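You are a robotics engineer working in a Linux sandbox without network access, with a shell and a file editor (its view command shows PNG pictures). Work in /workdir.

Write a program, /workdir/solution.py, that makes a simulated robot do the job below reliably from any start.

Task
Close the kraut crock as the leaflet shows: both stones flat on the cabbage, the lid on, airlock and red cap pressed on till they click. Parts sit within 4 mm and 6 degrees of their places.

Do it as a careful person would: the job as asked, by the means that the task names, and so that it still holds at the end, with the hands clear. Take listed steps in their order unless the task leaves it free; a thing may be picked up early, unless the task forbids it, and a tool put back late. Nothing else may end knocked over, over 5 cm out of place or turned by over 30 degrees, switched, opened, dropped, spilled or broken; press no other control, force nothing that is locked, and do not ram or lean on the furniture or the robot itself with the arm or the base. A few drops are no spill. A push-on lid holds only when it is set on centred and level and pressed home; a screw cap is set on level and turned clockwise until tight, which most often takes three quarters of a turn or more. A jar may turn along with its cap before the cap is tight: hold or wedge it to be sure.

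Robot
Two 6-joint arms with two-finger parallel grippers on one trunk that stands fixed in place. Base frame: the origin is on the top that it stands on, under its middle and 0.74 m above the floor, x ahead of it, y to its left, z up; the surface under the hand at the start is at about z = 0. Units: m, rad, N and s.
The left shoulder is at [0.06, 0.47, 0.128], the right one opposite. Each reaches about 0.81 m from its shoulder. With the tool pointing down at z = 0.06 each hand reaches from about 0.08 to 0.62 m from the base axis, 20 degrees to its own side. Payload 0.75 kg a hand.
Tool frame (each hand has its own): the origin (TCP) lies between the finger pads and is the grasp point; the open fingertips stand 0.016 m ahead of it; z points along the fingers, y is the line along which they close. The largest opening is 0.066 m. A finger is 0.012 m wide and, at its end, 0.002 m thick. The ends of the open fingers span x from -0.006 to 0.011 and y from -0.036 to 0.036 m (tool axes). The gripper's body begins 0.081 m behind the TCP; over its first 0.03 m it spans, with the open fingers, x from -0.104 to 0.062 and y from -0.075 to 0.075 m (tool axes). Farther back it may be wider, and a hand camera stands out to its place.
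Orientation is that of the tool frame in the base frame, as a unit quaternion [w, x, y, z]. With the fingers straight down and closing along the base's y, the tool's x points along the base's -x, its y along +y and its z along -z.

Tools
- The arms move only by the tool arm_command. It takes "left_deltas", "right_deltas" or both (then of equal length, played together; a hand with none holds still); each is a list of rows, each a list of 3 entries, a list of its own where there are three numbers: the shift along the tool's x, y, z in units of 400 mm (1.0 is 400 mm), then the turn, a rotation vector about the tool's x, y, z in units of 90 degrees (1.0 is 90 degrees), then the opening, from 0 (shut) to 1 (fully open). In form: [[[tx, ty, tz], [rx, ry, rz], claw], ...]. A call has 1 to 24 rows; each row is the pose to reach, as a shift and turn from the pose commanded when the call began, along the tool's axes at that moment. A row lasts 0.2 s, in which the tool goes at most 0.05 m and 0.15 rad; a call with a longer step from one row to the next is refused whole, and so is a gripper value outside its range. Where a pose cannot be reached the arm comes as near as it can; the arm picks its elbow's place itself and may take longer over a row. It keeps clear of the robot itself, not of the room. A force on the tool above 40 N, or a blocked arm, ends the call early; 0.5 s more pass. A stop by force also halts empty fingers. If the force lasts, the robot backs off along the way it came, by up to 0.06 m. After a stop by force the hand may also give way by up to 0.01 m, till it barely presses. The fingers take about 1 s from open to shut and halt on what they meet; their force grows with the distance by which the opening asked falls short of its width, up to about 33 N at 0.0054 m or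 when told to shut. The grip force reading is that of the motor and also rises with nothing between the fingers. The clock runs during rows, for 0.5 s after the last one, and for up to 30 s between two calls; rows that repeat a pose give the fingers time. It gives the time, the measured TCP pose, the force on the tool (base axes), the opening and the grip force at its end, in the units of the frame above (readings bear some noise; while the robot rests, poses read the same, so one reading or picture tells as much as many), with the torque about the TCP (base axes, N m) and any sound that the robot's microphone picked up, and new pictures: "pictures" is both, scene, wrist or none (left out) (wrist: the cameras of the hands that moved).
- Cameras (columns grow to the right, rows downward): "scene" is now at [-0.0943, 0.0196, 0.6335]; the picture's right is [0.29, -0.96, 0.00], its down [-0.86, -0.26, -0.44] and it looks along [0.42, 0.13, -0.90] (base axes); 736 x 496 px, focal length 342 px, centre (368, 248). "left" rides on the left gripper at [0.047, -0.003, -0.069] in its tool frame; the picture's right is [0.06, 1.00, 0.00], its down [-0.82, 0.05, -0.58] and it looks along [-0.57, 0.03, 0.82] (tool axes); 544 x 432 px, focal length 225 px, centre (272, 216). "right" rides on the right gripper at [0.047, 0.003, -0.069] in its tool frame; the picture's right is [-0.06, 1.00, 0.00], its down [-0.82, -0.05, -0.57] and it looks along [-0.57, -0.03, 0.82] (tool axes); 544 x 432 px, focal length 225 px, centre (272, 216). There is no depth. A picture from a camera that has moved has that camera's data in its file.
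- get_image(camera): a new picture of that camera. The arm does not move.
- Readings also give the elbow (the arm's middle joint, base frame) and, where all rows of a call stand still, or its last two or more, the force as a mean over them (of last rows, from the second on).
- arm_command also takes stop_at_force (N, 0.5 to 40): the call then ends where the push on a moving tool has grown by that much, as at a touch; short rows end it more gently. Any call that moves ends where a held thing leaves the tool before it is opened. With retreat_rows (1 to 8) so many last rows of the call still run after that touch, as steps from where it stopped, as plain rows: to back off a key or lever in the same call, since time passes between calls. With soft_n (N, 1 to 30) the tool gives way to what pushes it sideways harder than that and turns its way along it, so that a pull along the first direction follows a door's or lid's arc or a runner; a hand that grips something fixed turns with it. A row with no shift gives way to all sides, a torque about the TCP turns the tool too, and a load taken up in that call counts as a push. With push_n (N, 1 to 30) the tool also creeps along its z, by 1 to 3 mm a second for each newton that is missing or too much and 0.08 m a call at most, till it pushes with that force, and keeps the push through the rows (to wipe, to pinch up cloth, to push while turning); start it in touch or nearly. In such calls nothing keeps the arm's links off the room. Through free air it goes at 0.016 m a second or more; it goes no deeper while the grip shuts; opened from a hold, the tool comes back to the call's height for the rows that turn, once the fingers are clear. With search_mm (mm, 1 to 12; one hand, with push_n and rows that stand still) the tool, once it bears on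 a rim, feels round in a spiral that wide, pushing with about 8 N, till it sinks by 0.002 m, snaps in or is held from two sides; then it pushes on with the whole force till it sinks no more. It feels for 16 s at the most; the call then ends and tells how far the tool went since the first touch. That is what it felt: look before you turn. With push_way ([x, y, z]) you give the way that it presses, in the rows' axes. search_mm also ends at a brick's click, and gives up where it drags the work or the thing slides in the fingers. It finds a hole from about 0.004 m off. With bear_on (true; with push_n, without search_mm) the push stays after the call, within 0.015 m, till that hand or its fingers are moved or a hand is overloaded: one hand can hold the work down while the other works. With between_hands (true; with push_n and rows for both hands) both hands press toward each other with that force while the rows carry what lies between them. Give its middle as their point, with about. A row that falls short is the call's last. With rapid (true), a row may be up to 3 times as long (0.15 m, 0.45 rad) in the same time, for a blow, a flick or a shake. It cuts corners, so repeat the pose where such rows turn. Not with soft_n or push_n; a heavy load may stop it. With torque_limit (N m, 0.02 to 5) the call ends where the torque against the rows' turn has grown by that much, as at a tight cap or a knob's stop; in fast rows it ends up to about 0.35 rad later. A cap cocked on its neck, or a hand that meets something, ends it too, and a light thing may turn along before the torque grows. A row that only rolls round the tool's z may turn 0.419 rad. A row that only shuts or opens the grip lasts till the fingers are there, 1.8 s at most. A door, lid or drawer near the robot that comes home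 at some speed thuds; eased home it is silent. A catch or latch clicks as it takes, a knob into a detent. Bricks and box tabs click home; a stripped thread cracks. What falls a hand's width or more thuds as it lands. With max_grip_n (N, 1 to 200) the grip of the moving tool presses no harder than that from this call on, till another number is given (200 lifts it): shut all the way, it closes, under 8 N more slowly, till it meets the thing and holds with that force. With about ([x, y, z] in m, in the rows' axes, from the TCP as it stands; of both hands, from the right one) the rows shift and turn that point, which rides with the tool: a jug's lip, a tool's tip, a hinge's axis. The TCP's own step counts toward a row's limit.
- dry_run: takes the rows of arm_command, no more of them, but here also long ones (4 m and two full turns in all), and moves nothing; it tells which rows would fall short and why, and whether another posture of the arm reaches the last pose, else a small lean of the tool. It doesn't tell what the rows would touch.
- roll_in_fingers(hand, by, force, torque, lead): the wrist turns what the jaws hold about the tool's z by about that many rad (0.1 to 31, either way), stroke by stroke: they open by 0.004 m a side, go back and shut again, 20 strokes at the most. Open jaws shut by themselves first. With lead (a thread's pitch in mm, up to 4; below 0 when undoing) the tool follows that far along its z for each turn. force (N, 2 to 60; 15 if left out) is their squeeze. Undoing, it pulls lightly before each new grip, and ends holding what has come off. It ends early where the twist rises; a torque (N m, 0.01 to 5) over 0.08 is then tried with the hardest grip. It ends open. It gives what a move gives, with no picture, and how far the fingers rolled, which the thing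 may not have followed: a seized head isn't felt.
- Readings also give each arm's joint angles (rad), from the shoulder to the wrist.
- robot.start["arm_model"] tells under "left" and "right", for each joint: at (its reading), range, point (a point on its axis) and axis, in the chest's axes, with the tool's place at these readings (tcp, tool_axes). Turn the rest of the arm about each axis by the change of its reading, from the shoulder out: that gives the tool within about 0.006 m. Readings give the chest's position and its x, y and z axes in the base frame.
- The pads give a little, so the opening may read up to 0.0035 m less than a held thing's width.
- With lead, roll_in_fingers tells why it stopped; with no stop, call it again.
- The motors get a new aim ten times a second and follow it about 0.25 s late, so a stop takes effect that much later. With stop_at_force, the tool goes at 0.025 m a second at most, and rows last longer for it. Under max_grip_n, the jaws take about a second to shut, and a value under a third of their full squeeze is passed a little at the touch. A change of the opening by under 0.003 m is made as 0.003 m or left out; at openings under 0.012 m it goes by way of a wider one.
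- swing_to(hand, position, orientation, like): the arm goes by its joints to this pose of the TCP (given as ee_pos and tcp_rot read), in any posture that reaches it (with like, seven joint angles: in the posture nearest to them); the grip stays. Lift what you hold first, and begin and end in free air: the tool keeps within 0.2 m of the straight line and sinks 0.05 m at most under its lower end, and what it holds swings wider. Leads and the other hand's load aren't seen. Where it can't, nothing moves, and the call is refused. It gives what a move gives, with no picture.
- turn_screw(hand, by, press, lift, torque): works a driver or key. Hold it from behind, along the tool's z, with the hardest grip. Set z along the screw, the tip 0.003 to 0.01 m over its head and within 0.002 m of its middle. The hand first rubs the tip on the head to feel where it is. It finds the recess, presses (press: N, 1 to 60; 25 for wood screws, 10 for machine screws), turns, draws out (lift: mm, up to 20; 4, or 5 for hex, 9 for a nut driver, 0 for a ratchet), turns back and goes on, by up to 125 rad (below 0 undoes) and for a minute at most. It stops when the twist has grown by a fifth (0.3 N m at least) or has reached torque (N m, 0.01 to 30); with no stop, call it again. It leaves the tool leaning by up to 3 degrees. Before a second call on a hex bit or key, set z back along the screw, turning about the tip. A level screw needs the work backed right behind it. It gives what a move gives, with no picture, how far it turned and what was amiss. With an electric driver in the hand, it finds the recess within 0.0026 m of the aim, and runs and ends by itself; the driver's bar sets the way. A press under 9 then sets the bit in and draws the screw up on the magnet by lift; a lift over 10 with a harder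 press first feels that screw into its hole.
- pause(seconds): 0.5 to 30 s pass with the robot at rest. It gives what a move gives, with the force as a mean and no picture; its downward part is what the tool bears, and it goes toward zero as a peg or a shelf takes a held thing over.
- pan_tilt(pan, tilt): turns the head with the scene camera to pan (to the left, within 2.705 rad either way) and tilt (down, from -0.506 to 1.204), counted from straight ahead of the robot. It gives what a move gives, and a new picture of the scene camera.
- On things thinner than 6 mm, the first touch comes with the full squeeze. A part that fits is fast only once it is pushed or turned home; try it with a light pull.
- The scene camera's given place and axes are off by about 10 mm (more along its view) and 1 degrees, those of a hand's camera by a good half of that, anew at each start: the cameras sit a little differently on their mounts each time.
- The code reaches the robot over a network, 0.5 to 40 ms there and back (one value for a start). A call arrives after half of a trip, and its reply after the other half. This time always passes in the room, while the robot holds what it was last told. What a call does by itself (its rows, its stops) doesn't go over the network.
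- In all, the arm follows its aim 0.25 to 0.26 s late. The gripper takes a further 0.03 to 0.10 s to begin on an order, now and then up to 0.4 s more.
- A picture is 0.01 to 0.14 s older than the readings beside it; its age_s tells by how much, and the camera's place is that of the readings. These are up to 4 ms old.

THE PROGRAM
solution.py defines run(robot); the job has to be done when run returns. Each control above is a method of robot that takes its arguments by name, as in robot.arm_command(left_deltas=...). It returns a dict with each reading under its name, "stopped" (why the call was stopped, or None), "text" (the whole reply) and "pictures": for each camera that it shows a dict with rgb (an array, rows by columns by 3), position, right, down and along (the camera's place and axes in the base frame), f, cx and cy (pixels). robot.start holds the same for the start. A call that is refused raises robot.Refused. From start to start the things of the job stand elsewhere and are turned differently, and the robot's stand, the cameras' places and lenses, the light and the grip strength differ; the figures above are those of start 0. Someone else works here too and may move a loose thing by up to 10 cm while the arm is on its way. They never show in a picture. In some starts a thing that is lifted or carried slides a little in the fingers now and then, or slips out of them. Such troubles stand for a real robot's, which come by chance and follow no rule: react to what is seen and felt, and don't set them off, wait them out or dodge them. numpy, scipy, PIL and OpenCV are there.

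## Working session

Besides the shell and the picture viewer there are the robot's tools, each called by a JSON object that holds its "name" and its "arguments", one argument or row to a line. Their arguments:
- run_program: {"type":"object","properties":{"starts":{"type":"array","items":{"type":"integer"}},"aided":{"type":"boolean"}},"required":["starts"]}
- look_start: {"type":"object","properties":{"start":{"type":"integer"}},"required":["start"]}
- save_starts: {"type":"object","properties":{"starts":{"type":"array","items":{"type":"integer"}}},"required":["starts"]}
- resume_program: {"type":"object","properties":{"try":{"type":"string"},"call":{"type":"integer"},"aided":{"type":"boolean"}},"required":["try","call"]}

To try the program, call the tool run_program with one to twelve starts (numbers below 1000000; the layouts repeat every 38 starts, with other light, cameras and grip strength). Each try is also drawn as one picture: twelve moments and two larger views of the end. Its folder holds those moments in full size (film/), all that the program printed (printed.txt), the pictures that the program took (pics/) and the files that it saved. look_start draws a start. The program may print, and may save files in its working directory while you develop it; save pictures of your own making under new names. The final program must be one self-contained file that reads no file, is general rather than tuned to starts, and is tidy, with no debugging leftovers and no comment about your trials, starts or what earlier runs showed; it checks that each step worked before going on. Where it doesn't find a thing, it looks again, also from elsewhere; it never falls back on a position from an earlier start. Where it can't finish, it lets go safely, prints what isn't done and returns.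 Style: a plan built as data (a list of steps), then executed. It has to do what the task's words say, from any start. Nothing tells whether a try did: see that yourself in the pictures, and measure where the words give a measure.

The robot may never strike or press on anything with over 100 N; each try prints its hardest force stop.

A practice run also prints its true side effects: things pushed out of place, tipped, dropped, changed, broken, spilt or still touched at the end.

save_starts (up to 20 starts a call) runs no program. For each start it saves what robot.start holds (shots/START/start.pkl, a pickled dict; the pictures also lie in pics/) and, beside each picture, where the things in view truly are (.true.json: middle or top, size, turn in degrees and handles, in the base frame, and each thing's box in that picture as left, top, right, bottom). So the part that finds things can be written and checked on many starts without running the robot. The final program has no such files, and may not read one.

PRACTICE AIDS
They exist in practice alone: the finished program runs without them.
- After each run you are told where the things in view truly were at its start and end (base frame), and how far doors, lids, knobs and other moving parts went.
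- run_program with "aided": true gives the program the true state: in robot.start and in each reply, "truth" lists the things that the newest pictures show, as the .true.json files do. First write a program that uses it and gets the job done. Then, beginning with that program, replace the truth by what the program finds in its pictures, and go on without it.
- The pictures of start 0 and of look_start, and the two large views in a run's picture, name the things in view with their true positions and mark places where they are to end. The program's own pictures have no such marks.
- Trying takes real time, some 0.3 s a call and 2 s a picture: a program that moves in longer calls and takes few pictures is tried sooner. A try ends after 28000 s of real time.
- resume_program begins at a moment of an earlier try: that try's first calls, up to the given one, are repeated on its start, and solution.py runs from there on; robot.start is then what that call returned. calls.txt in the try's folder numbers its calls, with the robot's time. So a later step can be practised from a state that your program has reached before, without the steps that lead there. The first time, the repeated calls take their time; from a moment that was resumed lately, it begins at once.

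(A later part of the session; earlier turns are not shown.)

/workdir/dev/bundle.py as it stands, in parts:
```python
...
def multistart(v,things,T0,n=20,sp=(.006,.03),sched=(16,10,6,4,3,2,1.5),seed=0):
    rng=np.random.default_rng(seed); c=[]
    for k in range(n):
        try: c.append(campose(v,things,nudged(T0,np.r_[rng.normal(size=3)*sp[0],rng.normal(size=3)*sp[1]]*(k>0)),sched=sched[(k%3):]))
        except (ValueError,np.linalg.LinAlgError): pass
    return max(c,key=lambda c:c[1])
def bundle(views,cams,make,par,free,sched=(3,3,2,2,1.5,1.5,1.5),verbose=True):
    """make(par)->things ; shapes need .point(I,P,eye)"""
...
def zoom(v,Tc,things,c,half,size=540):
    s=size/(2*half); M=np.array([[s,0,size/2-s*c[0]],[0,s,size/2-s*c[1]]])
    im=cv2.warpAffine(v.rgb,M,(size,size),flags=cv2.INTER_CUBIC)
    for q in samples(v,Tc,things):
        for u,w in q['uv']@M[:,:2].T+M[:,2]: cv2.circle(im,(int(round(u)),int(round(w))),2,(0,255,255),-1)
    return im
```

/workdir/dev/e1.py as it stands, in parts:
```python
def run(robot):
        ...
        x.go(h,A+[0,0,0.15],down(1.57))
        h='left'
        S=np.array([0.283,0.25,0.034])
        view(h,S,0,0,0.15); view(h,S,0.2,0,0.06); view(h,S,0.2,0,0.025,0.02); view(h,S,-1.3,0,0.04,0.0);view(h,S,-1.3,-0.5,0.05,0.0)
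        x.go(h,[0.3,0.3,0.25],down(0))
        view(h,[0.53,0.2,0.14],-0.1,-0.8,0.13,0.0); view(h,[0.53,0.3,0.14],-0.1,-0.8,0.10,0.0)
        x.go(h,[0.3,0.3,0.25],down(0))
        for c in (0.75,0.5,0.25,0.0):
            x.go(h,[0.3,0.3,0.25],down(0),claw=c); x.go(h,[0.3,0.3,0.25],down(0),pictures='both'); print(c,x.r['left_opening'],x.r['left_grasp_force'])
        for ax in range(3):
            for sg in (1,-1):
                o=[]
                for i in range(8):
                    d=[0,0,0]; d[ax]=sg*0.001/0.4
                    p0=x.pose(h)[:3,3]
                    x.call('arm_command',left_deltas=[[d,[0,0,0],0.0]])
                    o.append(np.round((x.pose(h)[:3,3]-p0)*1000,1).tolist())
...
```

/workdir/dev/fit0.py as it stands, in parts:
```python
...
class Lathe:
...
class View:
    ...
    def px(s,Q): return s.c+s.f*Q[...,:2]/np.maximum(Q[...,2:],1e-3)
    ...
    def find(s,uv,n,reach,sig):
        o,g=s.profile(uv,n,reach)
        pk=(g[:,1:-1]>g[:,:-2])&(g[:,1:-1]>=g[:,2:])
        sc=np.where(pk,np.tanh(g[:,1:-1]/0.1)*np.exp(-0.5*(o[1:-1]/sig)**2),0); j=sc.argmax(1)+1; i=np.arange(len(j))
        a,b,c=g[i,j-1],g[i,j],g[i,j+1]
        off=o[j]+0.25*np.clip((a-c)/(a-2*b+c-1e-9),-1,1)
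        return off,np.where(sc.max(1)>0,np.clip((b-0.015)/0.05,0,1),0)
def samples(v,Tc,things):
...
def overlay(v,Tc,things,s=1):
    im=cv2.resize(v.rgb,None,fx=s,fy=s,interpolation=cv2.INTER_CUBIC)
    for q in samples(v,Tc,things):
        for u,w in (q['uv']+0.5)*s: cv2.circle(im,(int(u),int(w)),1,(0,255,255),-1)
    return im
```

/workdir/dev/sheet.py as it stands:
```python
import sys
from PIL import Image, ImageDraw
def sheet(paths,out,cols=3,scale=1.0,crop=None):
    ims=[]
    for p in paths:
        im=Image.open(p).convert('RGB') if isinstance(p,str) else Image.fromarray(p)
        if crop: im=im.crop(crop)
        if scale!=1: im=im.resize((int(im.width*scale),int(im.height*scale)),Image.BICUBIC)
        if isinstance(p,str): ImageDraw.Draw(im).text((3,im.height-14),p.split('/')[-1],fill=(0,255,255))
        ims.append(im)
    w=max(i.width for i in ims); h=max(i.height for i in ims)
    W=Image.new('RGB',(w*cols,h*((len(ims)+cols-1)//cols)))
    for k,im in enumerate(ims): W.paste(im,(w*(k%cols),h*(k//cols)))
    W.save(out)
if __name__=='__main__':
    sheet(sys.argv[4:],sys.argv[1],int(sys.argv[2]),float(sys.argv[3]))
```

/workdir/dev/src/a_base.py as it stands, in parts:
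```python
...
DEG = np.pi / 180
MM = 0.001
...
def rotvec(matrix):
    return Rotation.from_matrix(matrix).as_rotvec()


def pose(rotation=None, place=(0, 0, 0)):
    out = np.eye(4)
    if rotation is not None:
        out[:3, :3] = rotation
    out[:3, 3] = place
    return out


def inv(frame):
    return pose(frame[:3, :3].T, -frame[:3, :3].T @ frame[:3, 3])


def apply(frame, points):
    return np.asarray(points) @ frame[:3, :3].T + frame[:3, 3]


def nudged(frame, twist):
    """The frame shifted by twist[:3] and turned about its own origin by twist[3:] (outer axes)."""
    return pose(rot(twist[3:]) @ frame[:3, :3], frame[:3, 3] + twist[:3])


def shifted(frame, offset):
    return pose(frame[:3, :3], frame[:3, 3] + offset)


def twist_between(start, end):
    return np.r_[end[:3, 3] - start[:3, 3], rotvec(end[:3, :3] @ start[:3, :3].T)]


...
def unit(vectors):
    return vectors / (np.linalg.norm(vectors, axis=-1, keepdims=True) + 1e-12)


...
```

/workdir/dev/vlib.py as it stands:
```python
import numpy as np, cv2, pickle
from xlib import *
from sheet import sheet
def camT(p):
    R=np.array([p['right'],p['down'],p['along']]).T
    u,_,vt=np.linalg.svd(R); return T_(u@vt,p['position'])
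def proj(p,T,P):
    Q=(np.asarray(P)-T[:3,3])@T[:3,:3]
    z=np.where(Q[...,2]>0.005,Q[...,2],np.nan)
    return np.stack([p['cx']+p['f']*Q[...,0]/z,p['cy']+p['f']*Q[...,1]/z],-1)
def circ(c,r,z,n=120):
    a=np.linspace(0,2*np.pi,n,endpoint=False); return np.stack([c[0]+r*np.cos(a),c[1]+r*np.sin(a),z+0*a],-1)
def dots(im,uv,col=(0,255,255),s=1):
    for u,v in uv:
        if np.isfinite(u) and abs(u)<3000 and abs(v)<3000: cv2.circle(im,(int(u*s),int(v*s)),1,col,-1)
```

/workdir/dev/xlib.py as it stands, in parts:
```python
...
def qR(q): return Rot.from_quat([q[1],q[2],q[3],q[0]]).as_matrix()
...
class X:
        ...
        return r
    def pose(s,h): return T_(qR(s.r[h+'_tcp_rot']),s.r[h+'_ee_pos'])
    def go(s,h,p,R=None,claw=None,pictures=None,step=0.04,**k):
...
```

View /tmp/a.png

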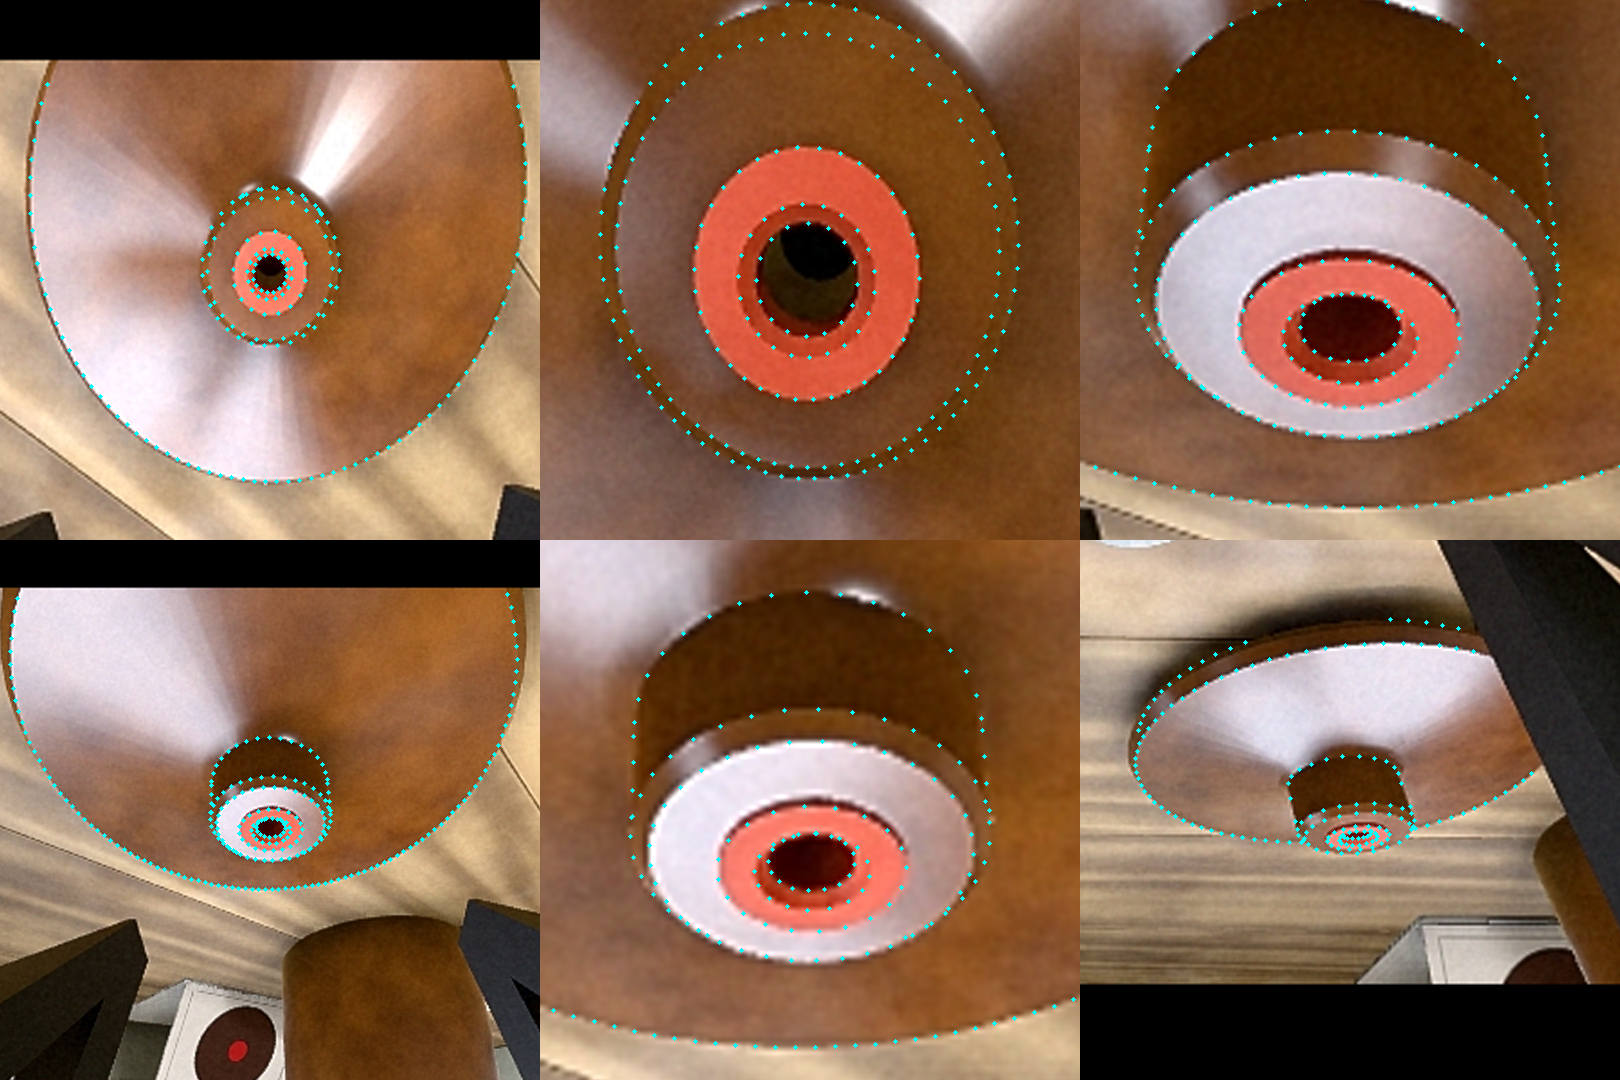

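```bash
cd /workdir/dev && cat > t3.py <<'EOF'
from bundle import *
L=pickle.load(open('../runs/005_start0/log.pkl','rb'))
def mk(p):
    lid=Lathe([(0,0),(69,0),(69,p['ze0']),(79,p['ze0']),(79,p['ze2']),(p['re1'],p['ze1']),(p['rk'],p['zk0']),(p['rk'],p['zk1']),(p['rt'],p['zt']),(p['rg'],p['zt']),(p['rg'],39),(p['rc'],39),(p['rh'],p['zh']),(p['rh'],20),(0,20)],[3,4,5,6,7,8,10,11,12],[6])
    return {'lid':(lid,pose(None,(.272,-.157,0)))}
par=dict(ze0=8,ze2=12,re1=77,ze1=14.5,rk=20,zk0=20.7,zk1=35.8,rt=18,zt=37.8,rg=10.5,rc=6.4,rh=4.8,zh=37.5)
ids=[7,8,9,10,11,16,13,14,2]
V=[View(L[i][2]['pictures']['right']) for i in ids]
cams=[multistart(v,mk(par),shifted(v.T,[0,.004,-.012]),30)[0] for v in V]
for rep in range(2):
    par,cams=bundle(V,cams,mk,par,list(par),sched=(2,2,1.5,1.5,1))
lidpar=par
c=lambda v,T,P:v.px(apply(inv(T),np.array(P)))
ims=[zoom(V[k],cams[k],mk(par),c(V[k],cams[k],(.272,-.157,.03)),h) for k,h in ((5,100),(6,130))]
def mk2(p):
    cr=Lathe([(0,0),(p['rb'],0),(79,p['zb']),(79,p['z1']),(p['r2'],125),(p['r3'],125),(p['ri'],p['z4']),(p['ri'],p['zc']),(0,p['zc'])],[2,3,4,5,6,7],[2])
    return {'crock':(cr,pose(None,(.352,.06,0)))}
par=dict(rb=72,zb=10,z1=123,r2=77,r3=73.5,ri=72,z4=123,zc=72)
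ids=[0,2,3,4,5,7]
V=[View(L[i][2]['pictures']['right']) for i in ids]
res=[]
for zc in (60,66,72,78,84):
    p={**par,'zc':zc}
    cc=[multistart(v,mk2(p),shifted(v.T,[0,.004,-.012]),16) for v in V]; print(zc,np.round([k[1] for k in cc],2)); res.append((sum(k[1] for k in cc),p,[k[0] for k in cc]))
_,par,cams=max(res,key=lambda r:r[0])
for rep in range(3):
    par,cams=bundle(V,cams,mk2,par,list(par))
    cams=[multistart(v,mk2(par),T,10,(.002,.01),(6,4,3,2,1.5,1.5))[0] for v,T in zip(V,cams)]
for i,v,T in zip(ids,V,cams):
    d=twist_between(v.T,T); print(i,np.round(d[:3]/MM,1),np.round(d[3:]/DEG,2))
ims+=[zoom(V[k],cams[k],mk2(par),c(V[k],cams[k],(.352,.06,.1)),h) for k,h in ((2,140),(3,150),(4,120),(5,110))]
sheet(ims,'/tmp/a.png',3)
EOF
time python3 t3.py
```

```text
ze0=10.95(0.06) ze2=10.95(0.06) re1=76.03(0.02) ze1=14.94(0.05) rk=19.75(0.02) zk0=21.06(0.06) zk1=35.85(0.04) rt=17.77(0.02) zt=37.80(0.04) rg=10.33(0.02) rc=6.28(0.02) rh=4.69(0.02) zh=37.55(0.05)
q [0.72 0.84 0.55 0.93 0.91 0.92 0.94 0.97 0.88]
ze0=10.95(0.06) ze2=10.95(0.06) re1=76.04(0.02) ze1=14.94(0.05) rk=19.75(0.02) zk0=21.06(0.06) zk1=35.85(0.04) rt=17.77(0.02) zt=37.80(0.04) rg=10.33(0.02) rc=6.28(0.02) rh=4.69(0.02) zh=37.56(0.05)
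q [0.72 0.84 0.54 0.93 0.91 0.92 0.94 0.97 0.88]
60 [0.47 0.37 0.38 0.34 0.43 0.72]
66 [0.57 0.41 0.41 0.37 0.44 0.52]
72 [0.46 0.38 0.37 0.46 0.47 0.77]
78 [0.46 0.37 0.38 0.31 0.42 0.7 ]
84 [0.46 0.37 0.4  0.29 0.41 0.68]
rb=72.00(2.00) zb=4.28(0.38) z1=122.89(0.06) r2=76.87(0.04) r3=72.76(0.04) ri=72.45(0.04) z4=121.83(0.06) zc=70.49(0.10)
q [0.45 0.43 0.4  0.45 0.53 0.85]
rb=72.00(2.00) zb=3.36(0.38) z1=122.96(0.04) r2=77.01(0.03) r3=72.92(0.03) ri=72.34(0.04) z4=121.94(0.06) zc=70.13(0.09)
q [0.57 0.5  0.41 0.52 0.79 0.83]
rb=72.00(2.00) zb=4.22(0.37) z1=122.90(0.04) r2=77.06(0.03) r3=72.96(0.03) ri=70.99(0.03) z4=122.93(0.04) zc=71.15(0.06)
q [0.78 0.77 0.5  0.57 0.84 0.83]
0 [  1.8   3.2 -13.4] [-0.46 -1.87 -1.08]
2 [  2.3   4.8 -13.4] [-0.49 -1.9  -0.98]
3 [  5.3   3.3 -13.1] [-0.39 -2.04  0.99]
4 [ 9.8 18.3 -5.6] [-2.09 -1.01  1.11]
5 [ 4.4 11.1 -4.4] [ 0.49 -1.19  0.35]
7 [  8.9   2.  -12. ] [-0.59 -2.41  0.79]
real	0m28.205s
user	0m28.186s
sys	0m0.146s
```

View /tmp/a.png

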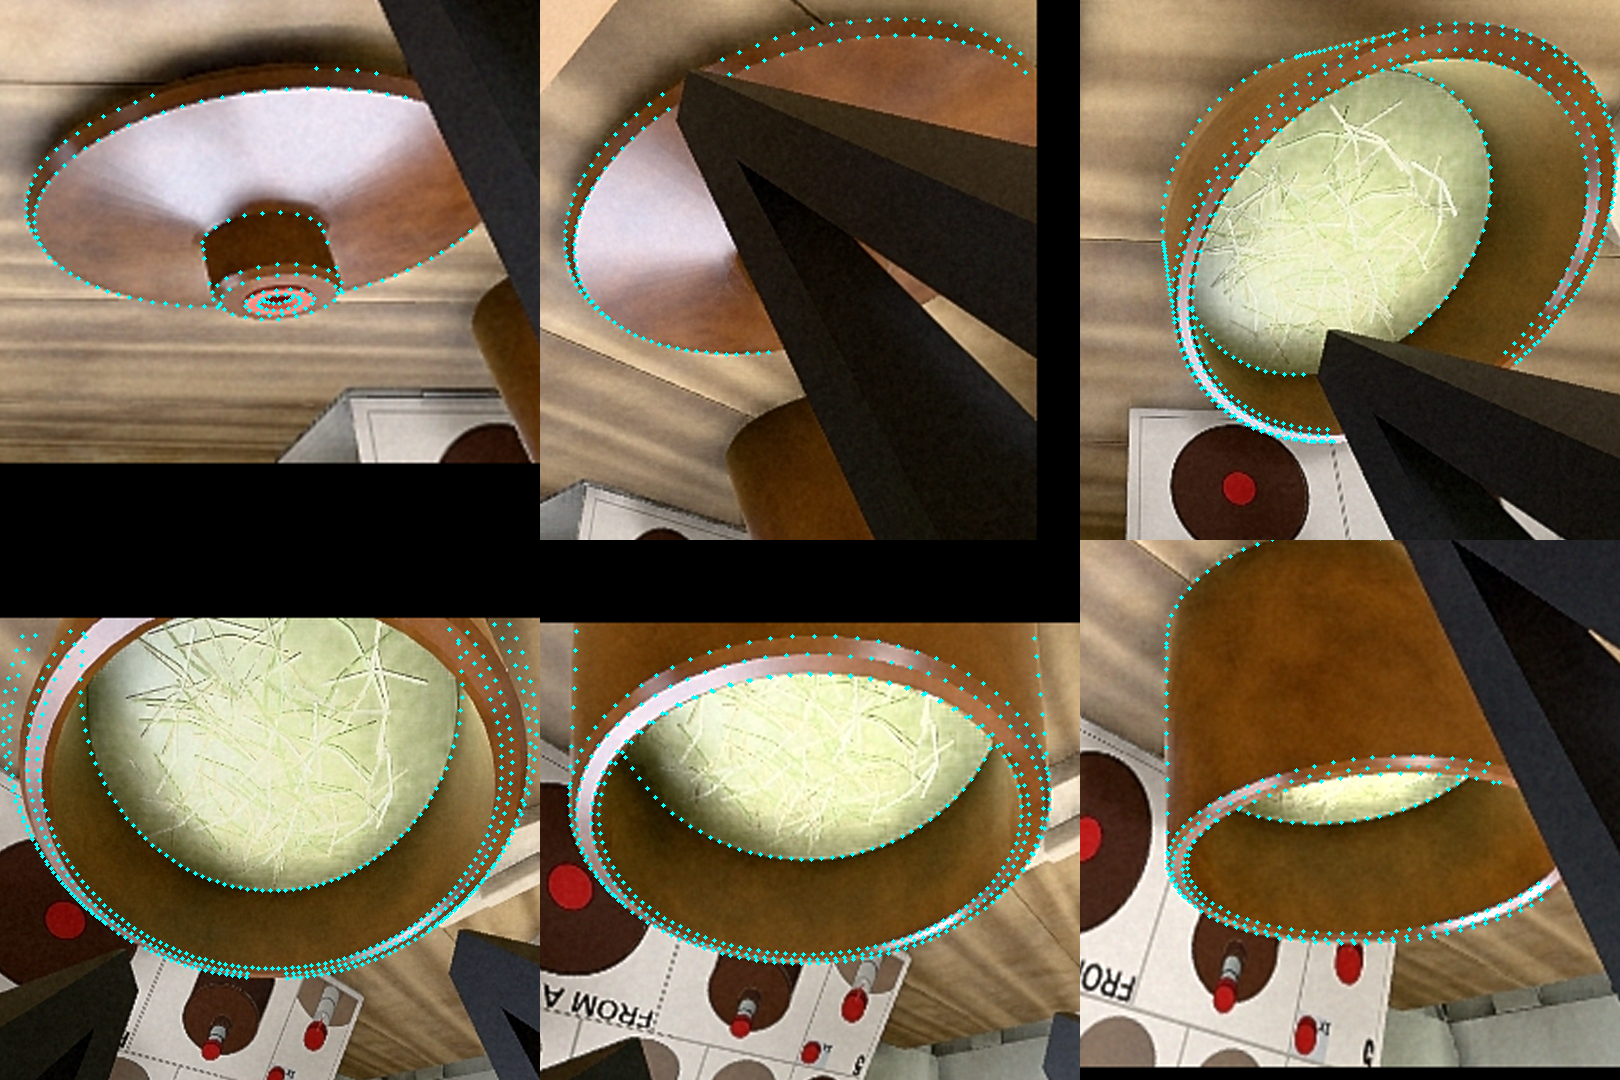

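```bash
cd /workdir/dev
cat > t4.py <<'EOF'
from fit0 import *
from xlib import qR
A={'left':[],'right':[]}; rel={'left':[],'right':[]}; sc=[]
for s in range(38):
    d=pickle.load(open(f'../shots/{s}/start.pkl','rb'))
    for h in A:
        p=d['pictures'][h]; A[h].append((p['rgb'].max(2)<70)*1.0)
        T=inv(pose(qR(d[h+'_tcp_rot']),d[h+'_ee_pos']))@camT(p); rel[h].append(np.r_[T[:3,3]/MM,rotvec(T[:3,:3])/DEG])
    sc.append(np.r_[d['pictures']['scene']['position'],d['head pan, tilt'],d['pictures']['scene']['f']])
for h in A: print(h,np.round(np.mean(rel[h],0),2),np.round(np.std(rel[h],0),2))
print(np.round(sc,3)[:12])
L=pickle.load(open('../runs/005_start0/log.pkl','rb'))
g=lambda a:np.repeat((np.mean(a,0)*255).astype(np.uint8)[...,None],3,2)
br=lambda im:(255*(im/255.)**0.5).astype(np.uint8)
sheet([g(A['left']),g(A['right'])]+[br(L[i][2]['pictures']['left']['rgb']) for i in (30,34,36,38)],'/tmp/a.png',3)
EOF
python3 t4.py
```

```text
left [ 46.18  -2.46 -67.86 -28.09 -26.46  83.6 ] [0.18 0.15 0.15 0.08 0.06 0.07]
right [ 46.25   2.45 -68.09 -26.89 -28.53  90.21] [0.15 0.16 0.15 0.08 0.05 0.07]
[[-9.400e-02  2.000e-02  6.340e-01  2.900e-01  1.117e+00  3.416e+02]
 [-8.100e-02  2.000e-03  6.430e-01  2.600e-02  9.840e-01  2.924e+02]
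 [-8.600e-02 -5.000e-03  6.350e-01 -7.200e-02  1.061e+00  3.220e+02]
 [-8.600e-02 -1.200e-02  6.390e-01 -1.610e-01  1.038e+00  3.406e+02]
 [-9.400e-02 -1.300e-02  6.320e-01 -1.970e-01  1.133e+00  3.694e+02]
 [-8.400e-02 -2.000e-03  6.400e-01 -2.800e-02  1.023e+00  3.271e+02]
 [-9.200e-02  6.000e-03  6.330e-01  8.700e-02  1.122e+00  2.955e+02]
 [-9.300e-02 -1.500e-02  6.340e-01 -2.220e-01  1.112e+00  3.564e+02]
 [-8.900e-02 -9.000e-03  6.360e-01 -1.290e-01  1.079e+00  3.744e+02]
 [-8.600e-02 -1.500e-02  6.400e-01 -1.970e-01  1.030e+00  2.851e+02]
 [-8.800e-02  6.000e-03  6.370e-01  8.400e-02  1.068e+00  3.699e+02]
 [-9.800e-02  1.400e-02  6.300e-01  2.150e-01  1.171e+00  2.857e+02]]
```

View /tmp/a.png

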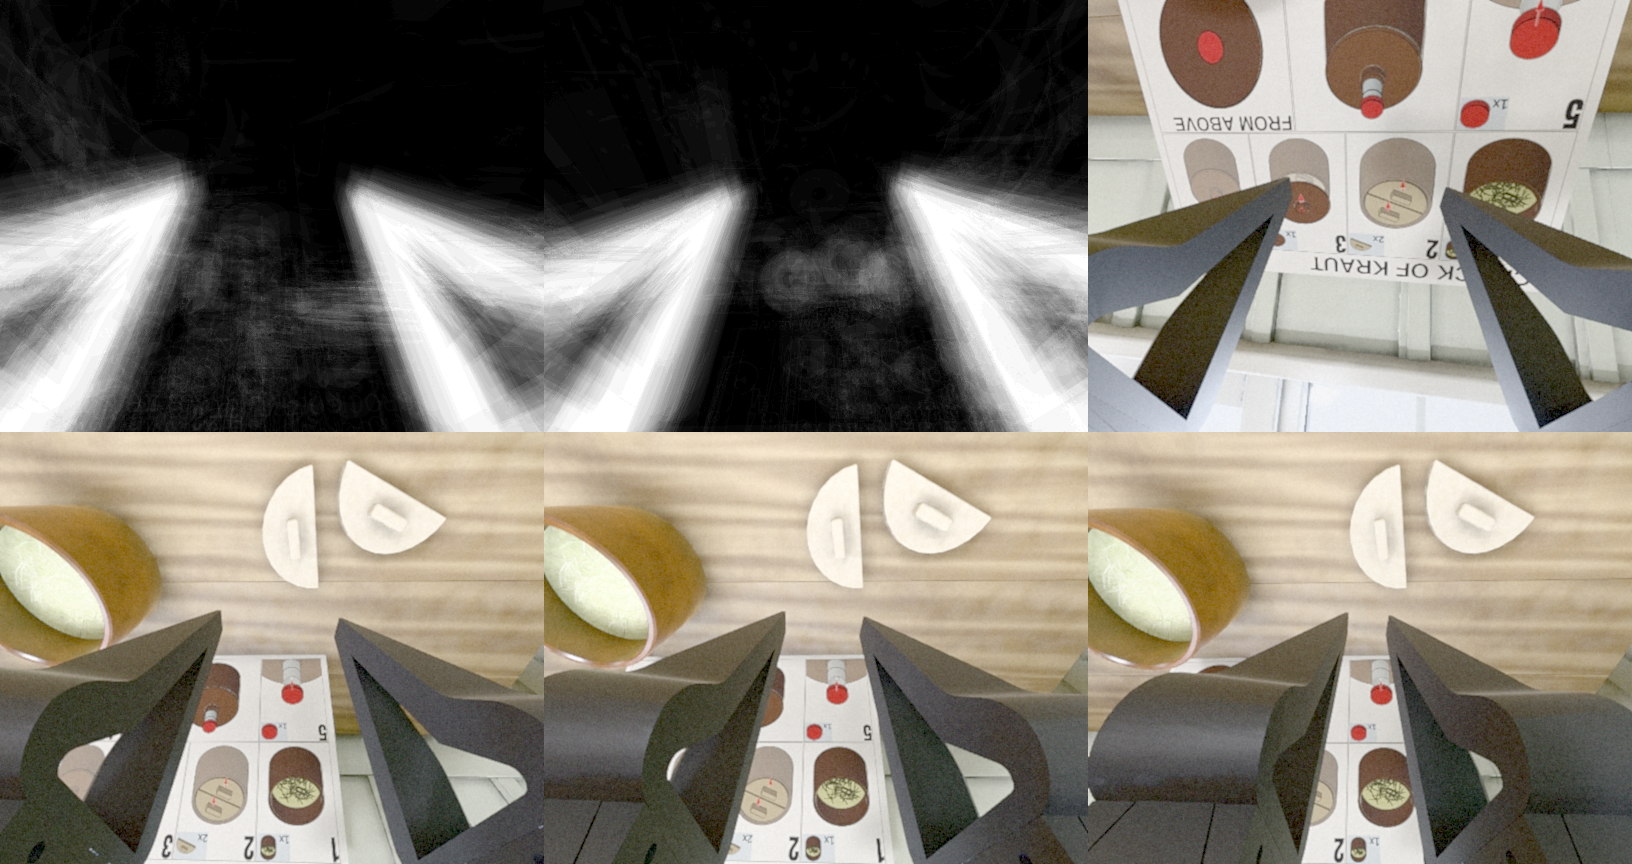

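```bash
cd /workdir/dev && cat > t5.py <<'EOF'
from bundle import *
from xlib import qR
from scipy.optimize import least_squares
L=pickle.load(open('../runs/005_start0/log.pkl','rb'))
def mount(d,h): return inv(pose(qR(d[h+'_tcp_rot']),d[h+'_ee_pos']))@camT(d['pictures'][h])
M0={h:mount(L[0][2],h) for h in ('left','right')}
v=View(L[30][2]['pictures']['left'],False)
def px(T,P): return v.px(apply(inv(T),np.array(P,float)))
# hand-picked (opening, side, name, uv)
obs=[(66,-1,'A',(201,178)),(66,1,'A',(358,187)),(66,-1,'B',(203,196)),(66,1,'B',(352,205)),(33,-1,'A',(240,180)),(33,1,'A',(320,185)),(50,-1,'A',(220,179)),(50,1,'A',(339,186)),(17,-1,'A',(259,181)),(17,1,'A',(301,184)),
(66,-1,'C',(103,428)),(33,-1,'C',(183,420)),(50,-1,'C',(145,420)),(33,1,'C',(377,428)),(17,1,'C',(335,428)),(17,-1,'C',(222,425)),(33,-1,'K',(125,238)),(17,-1,'K',(160,238)),(17,1,'K',(395,252)),(33,1,'K',(428,255))]
def un(x): return dict(A=(x[0],x[1],16),B=(x[2],0,16),C=(x[3],0,x[4]),K=x[5:8])
def f(x):
    T=nudged(M0['left'],np.r_[x[8:11]*MM,x[11:14]*DEG]); P=un(x)
    return np.r_[np.ravel([px(T,np.array([P[n][0],s*(o/2+P[n][1]),P[n][2]])*MM)-uv for o,s,n,uv in obs]),x[8:11]/3,x[11:14]/.5]
r=least_squares(f,[5,1,-5,-10,-50,10,20,-20,0,0,0,0,0,0]); print(np.round(r.x,1),r.cost)
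p0=r.x
class Wire:
    def __init__(s,p,o):
        s.seg=[]
        for sg in (1,-1):
            q=lambda x,y,z:np.array([x,sg*(o/2+y*MM)/MM,z])*MM
            s.seg+=[(q(p['xa'],p['ya'],16),q(p['xk'],p['yk'],-15),.06,.8,25),(q(p['xa'],0,16),q(p['xb'],0,16),.25,.75,4),(q(p['xb'],0,16),q(p['xc'],0,-40),.04,.95,30)]
    def inside(s,P): return np.zeros(P.shape[:-1],bool)
    def edges(s,eye,f):
        P,T,I=[],[],[]
        for k,(A,B,a,b,n) in enumerate(s.seg):
            t=np.linspace(a,b,n); P.append(A+t[:,None]*(B-A)); T.append(np.tile(unit(B-A),(n,1))); I.append(np.c_[np.full(n,k),t])
        return np.vstack(P),np.vstack(T),np.vstack(I)
    def point(s,q): return np.array([s.seg[int(k)][0]*(1-t)+s.seg[int(k)][1]*t for k,t in q['I']])
t=(16+15)/(16-p0[7]); t2=56/(16-p0[4])
par=dict(xa=p0[0],ya=p0[1],xb=p0[2],xk=p0[0]+t*(p0[5]-p0[0]),yk=p0[1]+t*(p0[6]-p0[1]),xc=p0[2]+t2*(p0[3]-p0[2]))
groups=[('left',[(View(L[i][2]['pictures']['left'],False),L[i][2]['left_opening']) for i in (30,34,36,38)])]
for s in range(1,38):
    d=pickle.load(open(f'../shots/{s}/start.pkl','rb'))
    for h in M0: groups.append((h,[(View(d['pictures'][h],False),d[h+'_opening'])]))
th=lambda p,o:{'f':(Wire(p,o),np.eye(4))}
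cams=[multistart(g[0][0],th(par,g[0][1]),M0[h],8,(.003,.005))[0] for h,g in groups]
free=list(par); nf=len(free)
for reach in (4,3,2,2,1.5,1.5):
    N=nf+6*len(groups); H=np.zeros((N,N)); b=np.zeros(N); H[:nf,:nf]=np.eye(nf)/25; Q=[]
    for k,((h,g),Tc) in enumerate(zip(groups,cams)):
        idx=np.r_[np.arange(nf),nf+6*k+np.arange(6)]; Li=np.diag([1/.003**2]*3+[1/(.5*DEG)**2]*3)
        H[np.ix_(idx[nf:],idx[nf:])]+=Li; b[idx[nf:]]+=Li@twist_between(Tc,M0[h])
        for v,o in g:
            s=samples(v,Tc,th(par,o))[0]; off,w=v.find(s['uv'],s['n'],reach,reach*.7)
            ff=lambda T,W:((v.px(apply(inv(T),W))-s['uv'])*s['n']).sum(1)
            J=np.array([ff(Tc,Wire({**par,a:par[a]+.01},o).point(s))/.01 for a in free]+[ff(nudged(Tc,e*1e-5),s['W'])/1e-5 for e in np.eye(6)]).T
            sg=reach/3; ww=w/(1+(off/sg)**2)/sg**2/3*(10 if k==0 else 1); H[np.ix_(idx,idx)]+=J.T@(J*ww[:,None]); b[idx]+=J.T@(ww*off); Q.append((w*(abs(off)<.6)).mean())
    d=np.linalg.solve(H,b)
    for j,a in enumerate(free): par[a]+=d[j]
    cams=[nudged(T,d[nf+6*k:nf+6*k+6]) for k,T in enumerate(cams)]
    print({a:round(float(x),2) for a,x in par.items()},np.mean(Q).round(2))
print(np.round(Q,1))
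D=np.array([twist_between(M0[h],T)/([MM]*3+[DEG]*3) for (h,g),T in zip(groups,cams)])
for h in M0:
    k=[g[0]==h for g in groups]; print(h,np.round(np.median(D[k],0),2),np.round(D[k].std(0),2))
print(np.round(D[0],2))
sheet([overlay(groups[0][1][j][0],cams[0],th(par,groups[0][1][j][1])) for j in (0,3)]+[overlay(groups[k][1][0][0],cams[k],th(par,.066)) for k in (2,)],'/tmp/a.png',3)
EOF
time python3 t5.py
```

```text
[  3.7   0.1  -5.2  -7.9 -57.7   2.7  25.8 -21.7  -0.   -2.2  -1.3   0.6
  -0.    0.3] 239.8525147100653
{'xa': 1.78, 'ya': 8.13, 'xb': -2.11, 'xk': 4.62, 'yk': 17.95, 'xc': -10.14} 0.58
{'xa': 0.99, 'ya': 9.97, 'xb': -1.53, 'xk': 5.62, 'yk': 16.01, 'xc': -10.42} 0.4
{'xa': 0.45, 'ya': 11.03, 'xb': -1.3, 'xk': 6.32, 'yk': 14.6, 'xc': -10.58} 0.56
{'xa': 0.3, 'ya': 11.26, 'xb': -1.2, 'xk': 6.81, 'yk': 13.59, 'xc': -10.66} 0.62
{'xa': 0.26, 'ya': 11.28, 'xb': -1.14, 'xk': 7.06, 'yk': 13.07, 'xc': -10.68} 0.66
{'xa': 0.35, 'ya': 11.05, 'xb': -1.09, 'xk': 7.16, 'yk': 12.8, 'xc': -10.68} 0.68
[0.4 0.1 0.1 0.1 0.6 0.8 0.9 0.5 0.5 0.5 0.3 0.9 0.9 0.5 0.5 0.7 0.9 0.5
 0.7 0.9 0.7 0.7 0.5 0.9 0.7 0.5 0.9 0.9 0.8 0.5 0.5 0.6 0.9 0.9 0.7 0.7
 0.6 0.9 0.9 0.9 0.7 1.  0.7 0.7 0.7 0.5 0.9 0.6 0.5 0.6 0.5 0.6 0.7 0.9
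 0.8 0.8 0.7 0.9 0.6 0.7 0.7 0.6 0.6 0.9 0.9 0.8 0.7 0.9 0.9 0.9 0.5 0.4
 0.5 0.9 0.9 0.9 0.5 0.6]
left [-0.32  1.18 -0.28  0.09 -0.04  0.02] [2.67 1.66 6.27 0.46 0.94 0.78]
right [-0.31 -0.34 -0.53 -0.19 -0.04 -0.06] [3.5  1.9  5.89 0.41 0.39 1.16]
[-0.73 -1.1  -0.49 -1.89  5.27  0.03]
real	0m10.250s
user	0m10.006s
sys	0m0.375s
```

View /tmp/a.png

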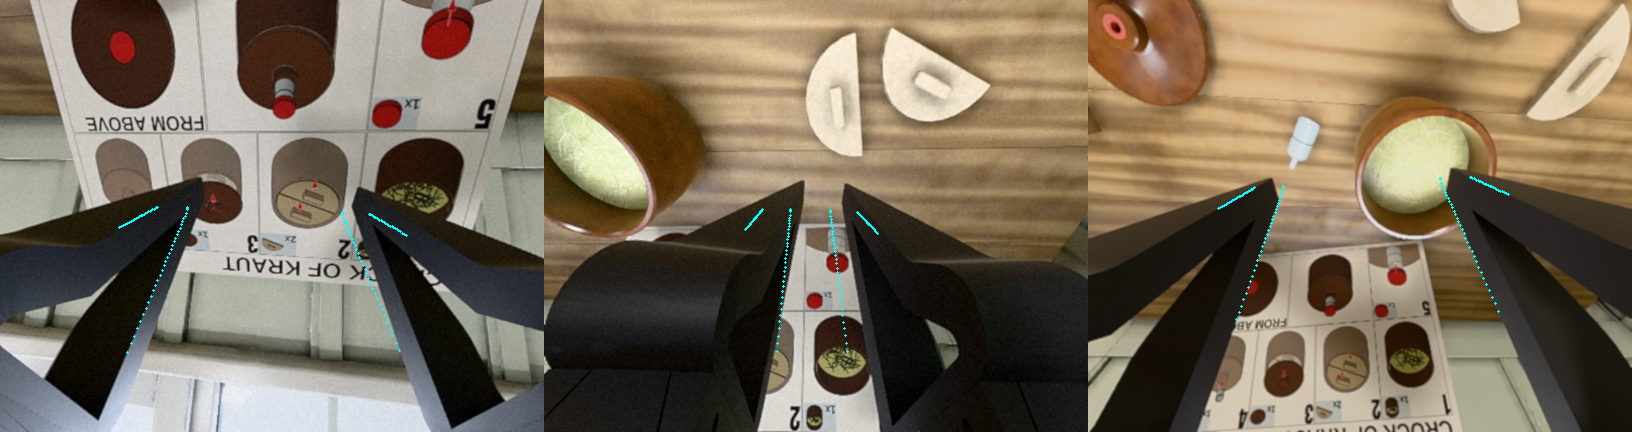

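```bash
cd /workdir/dev && cat > t6.py <<'EOF'
from bundle import *
L=pickle.load(open('../runs/005_start0/log.pkl','rb'))
br=lambda im:(255*(im/255.)**0.55).astype(np.uint8)
def cr(i,h,x0,x1,y0,y1,s):
    im=cv2.resize(br(L[i][2]['pictures'][h]['rgb'])[y0:y1,x0:x1],None,fx=s,fy=s,interpolation=cv2.INTER_CUBIC)
    for x in range((x0//20+1)*20,x1,20): cv2.putText(im,str(x),(int((x-x0+.5)*s)-10,10),0,.35,(255,0,0)); im[12:20,int((x-x0+.5)*s)]=(255,0,0)
    for y in range((y0//20+1)*20,y1,20): cv2.putText(im,str(y),(0,int((y-y0+.5)*s)),0,.35,(255,0,0)); im[int((y-y0+.5)*s),25:35]=(255,0,0)
    return im
sheet([cr(19,'right',140,420,160,260,5),cr(30,'left',140,420,160,260,5),cr(40,'left',140,420,160,260,5)],'/tmp/a.png',1)
EOF
python3 t6.py
```

```text
(no output)
```

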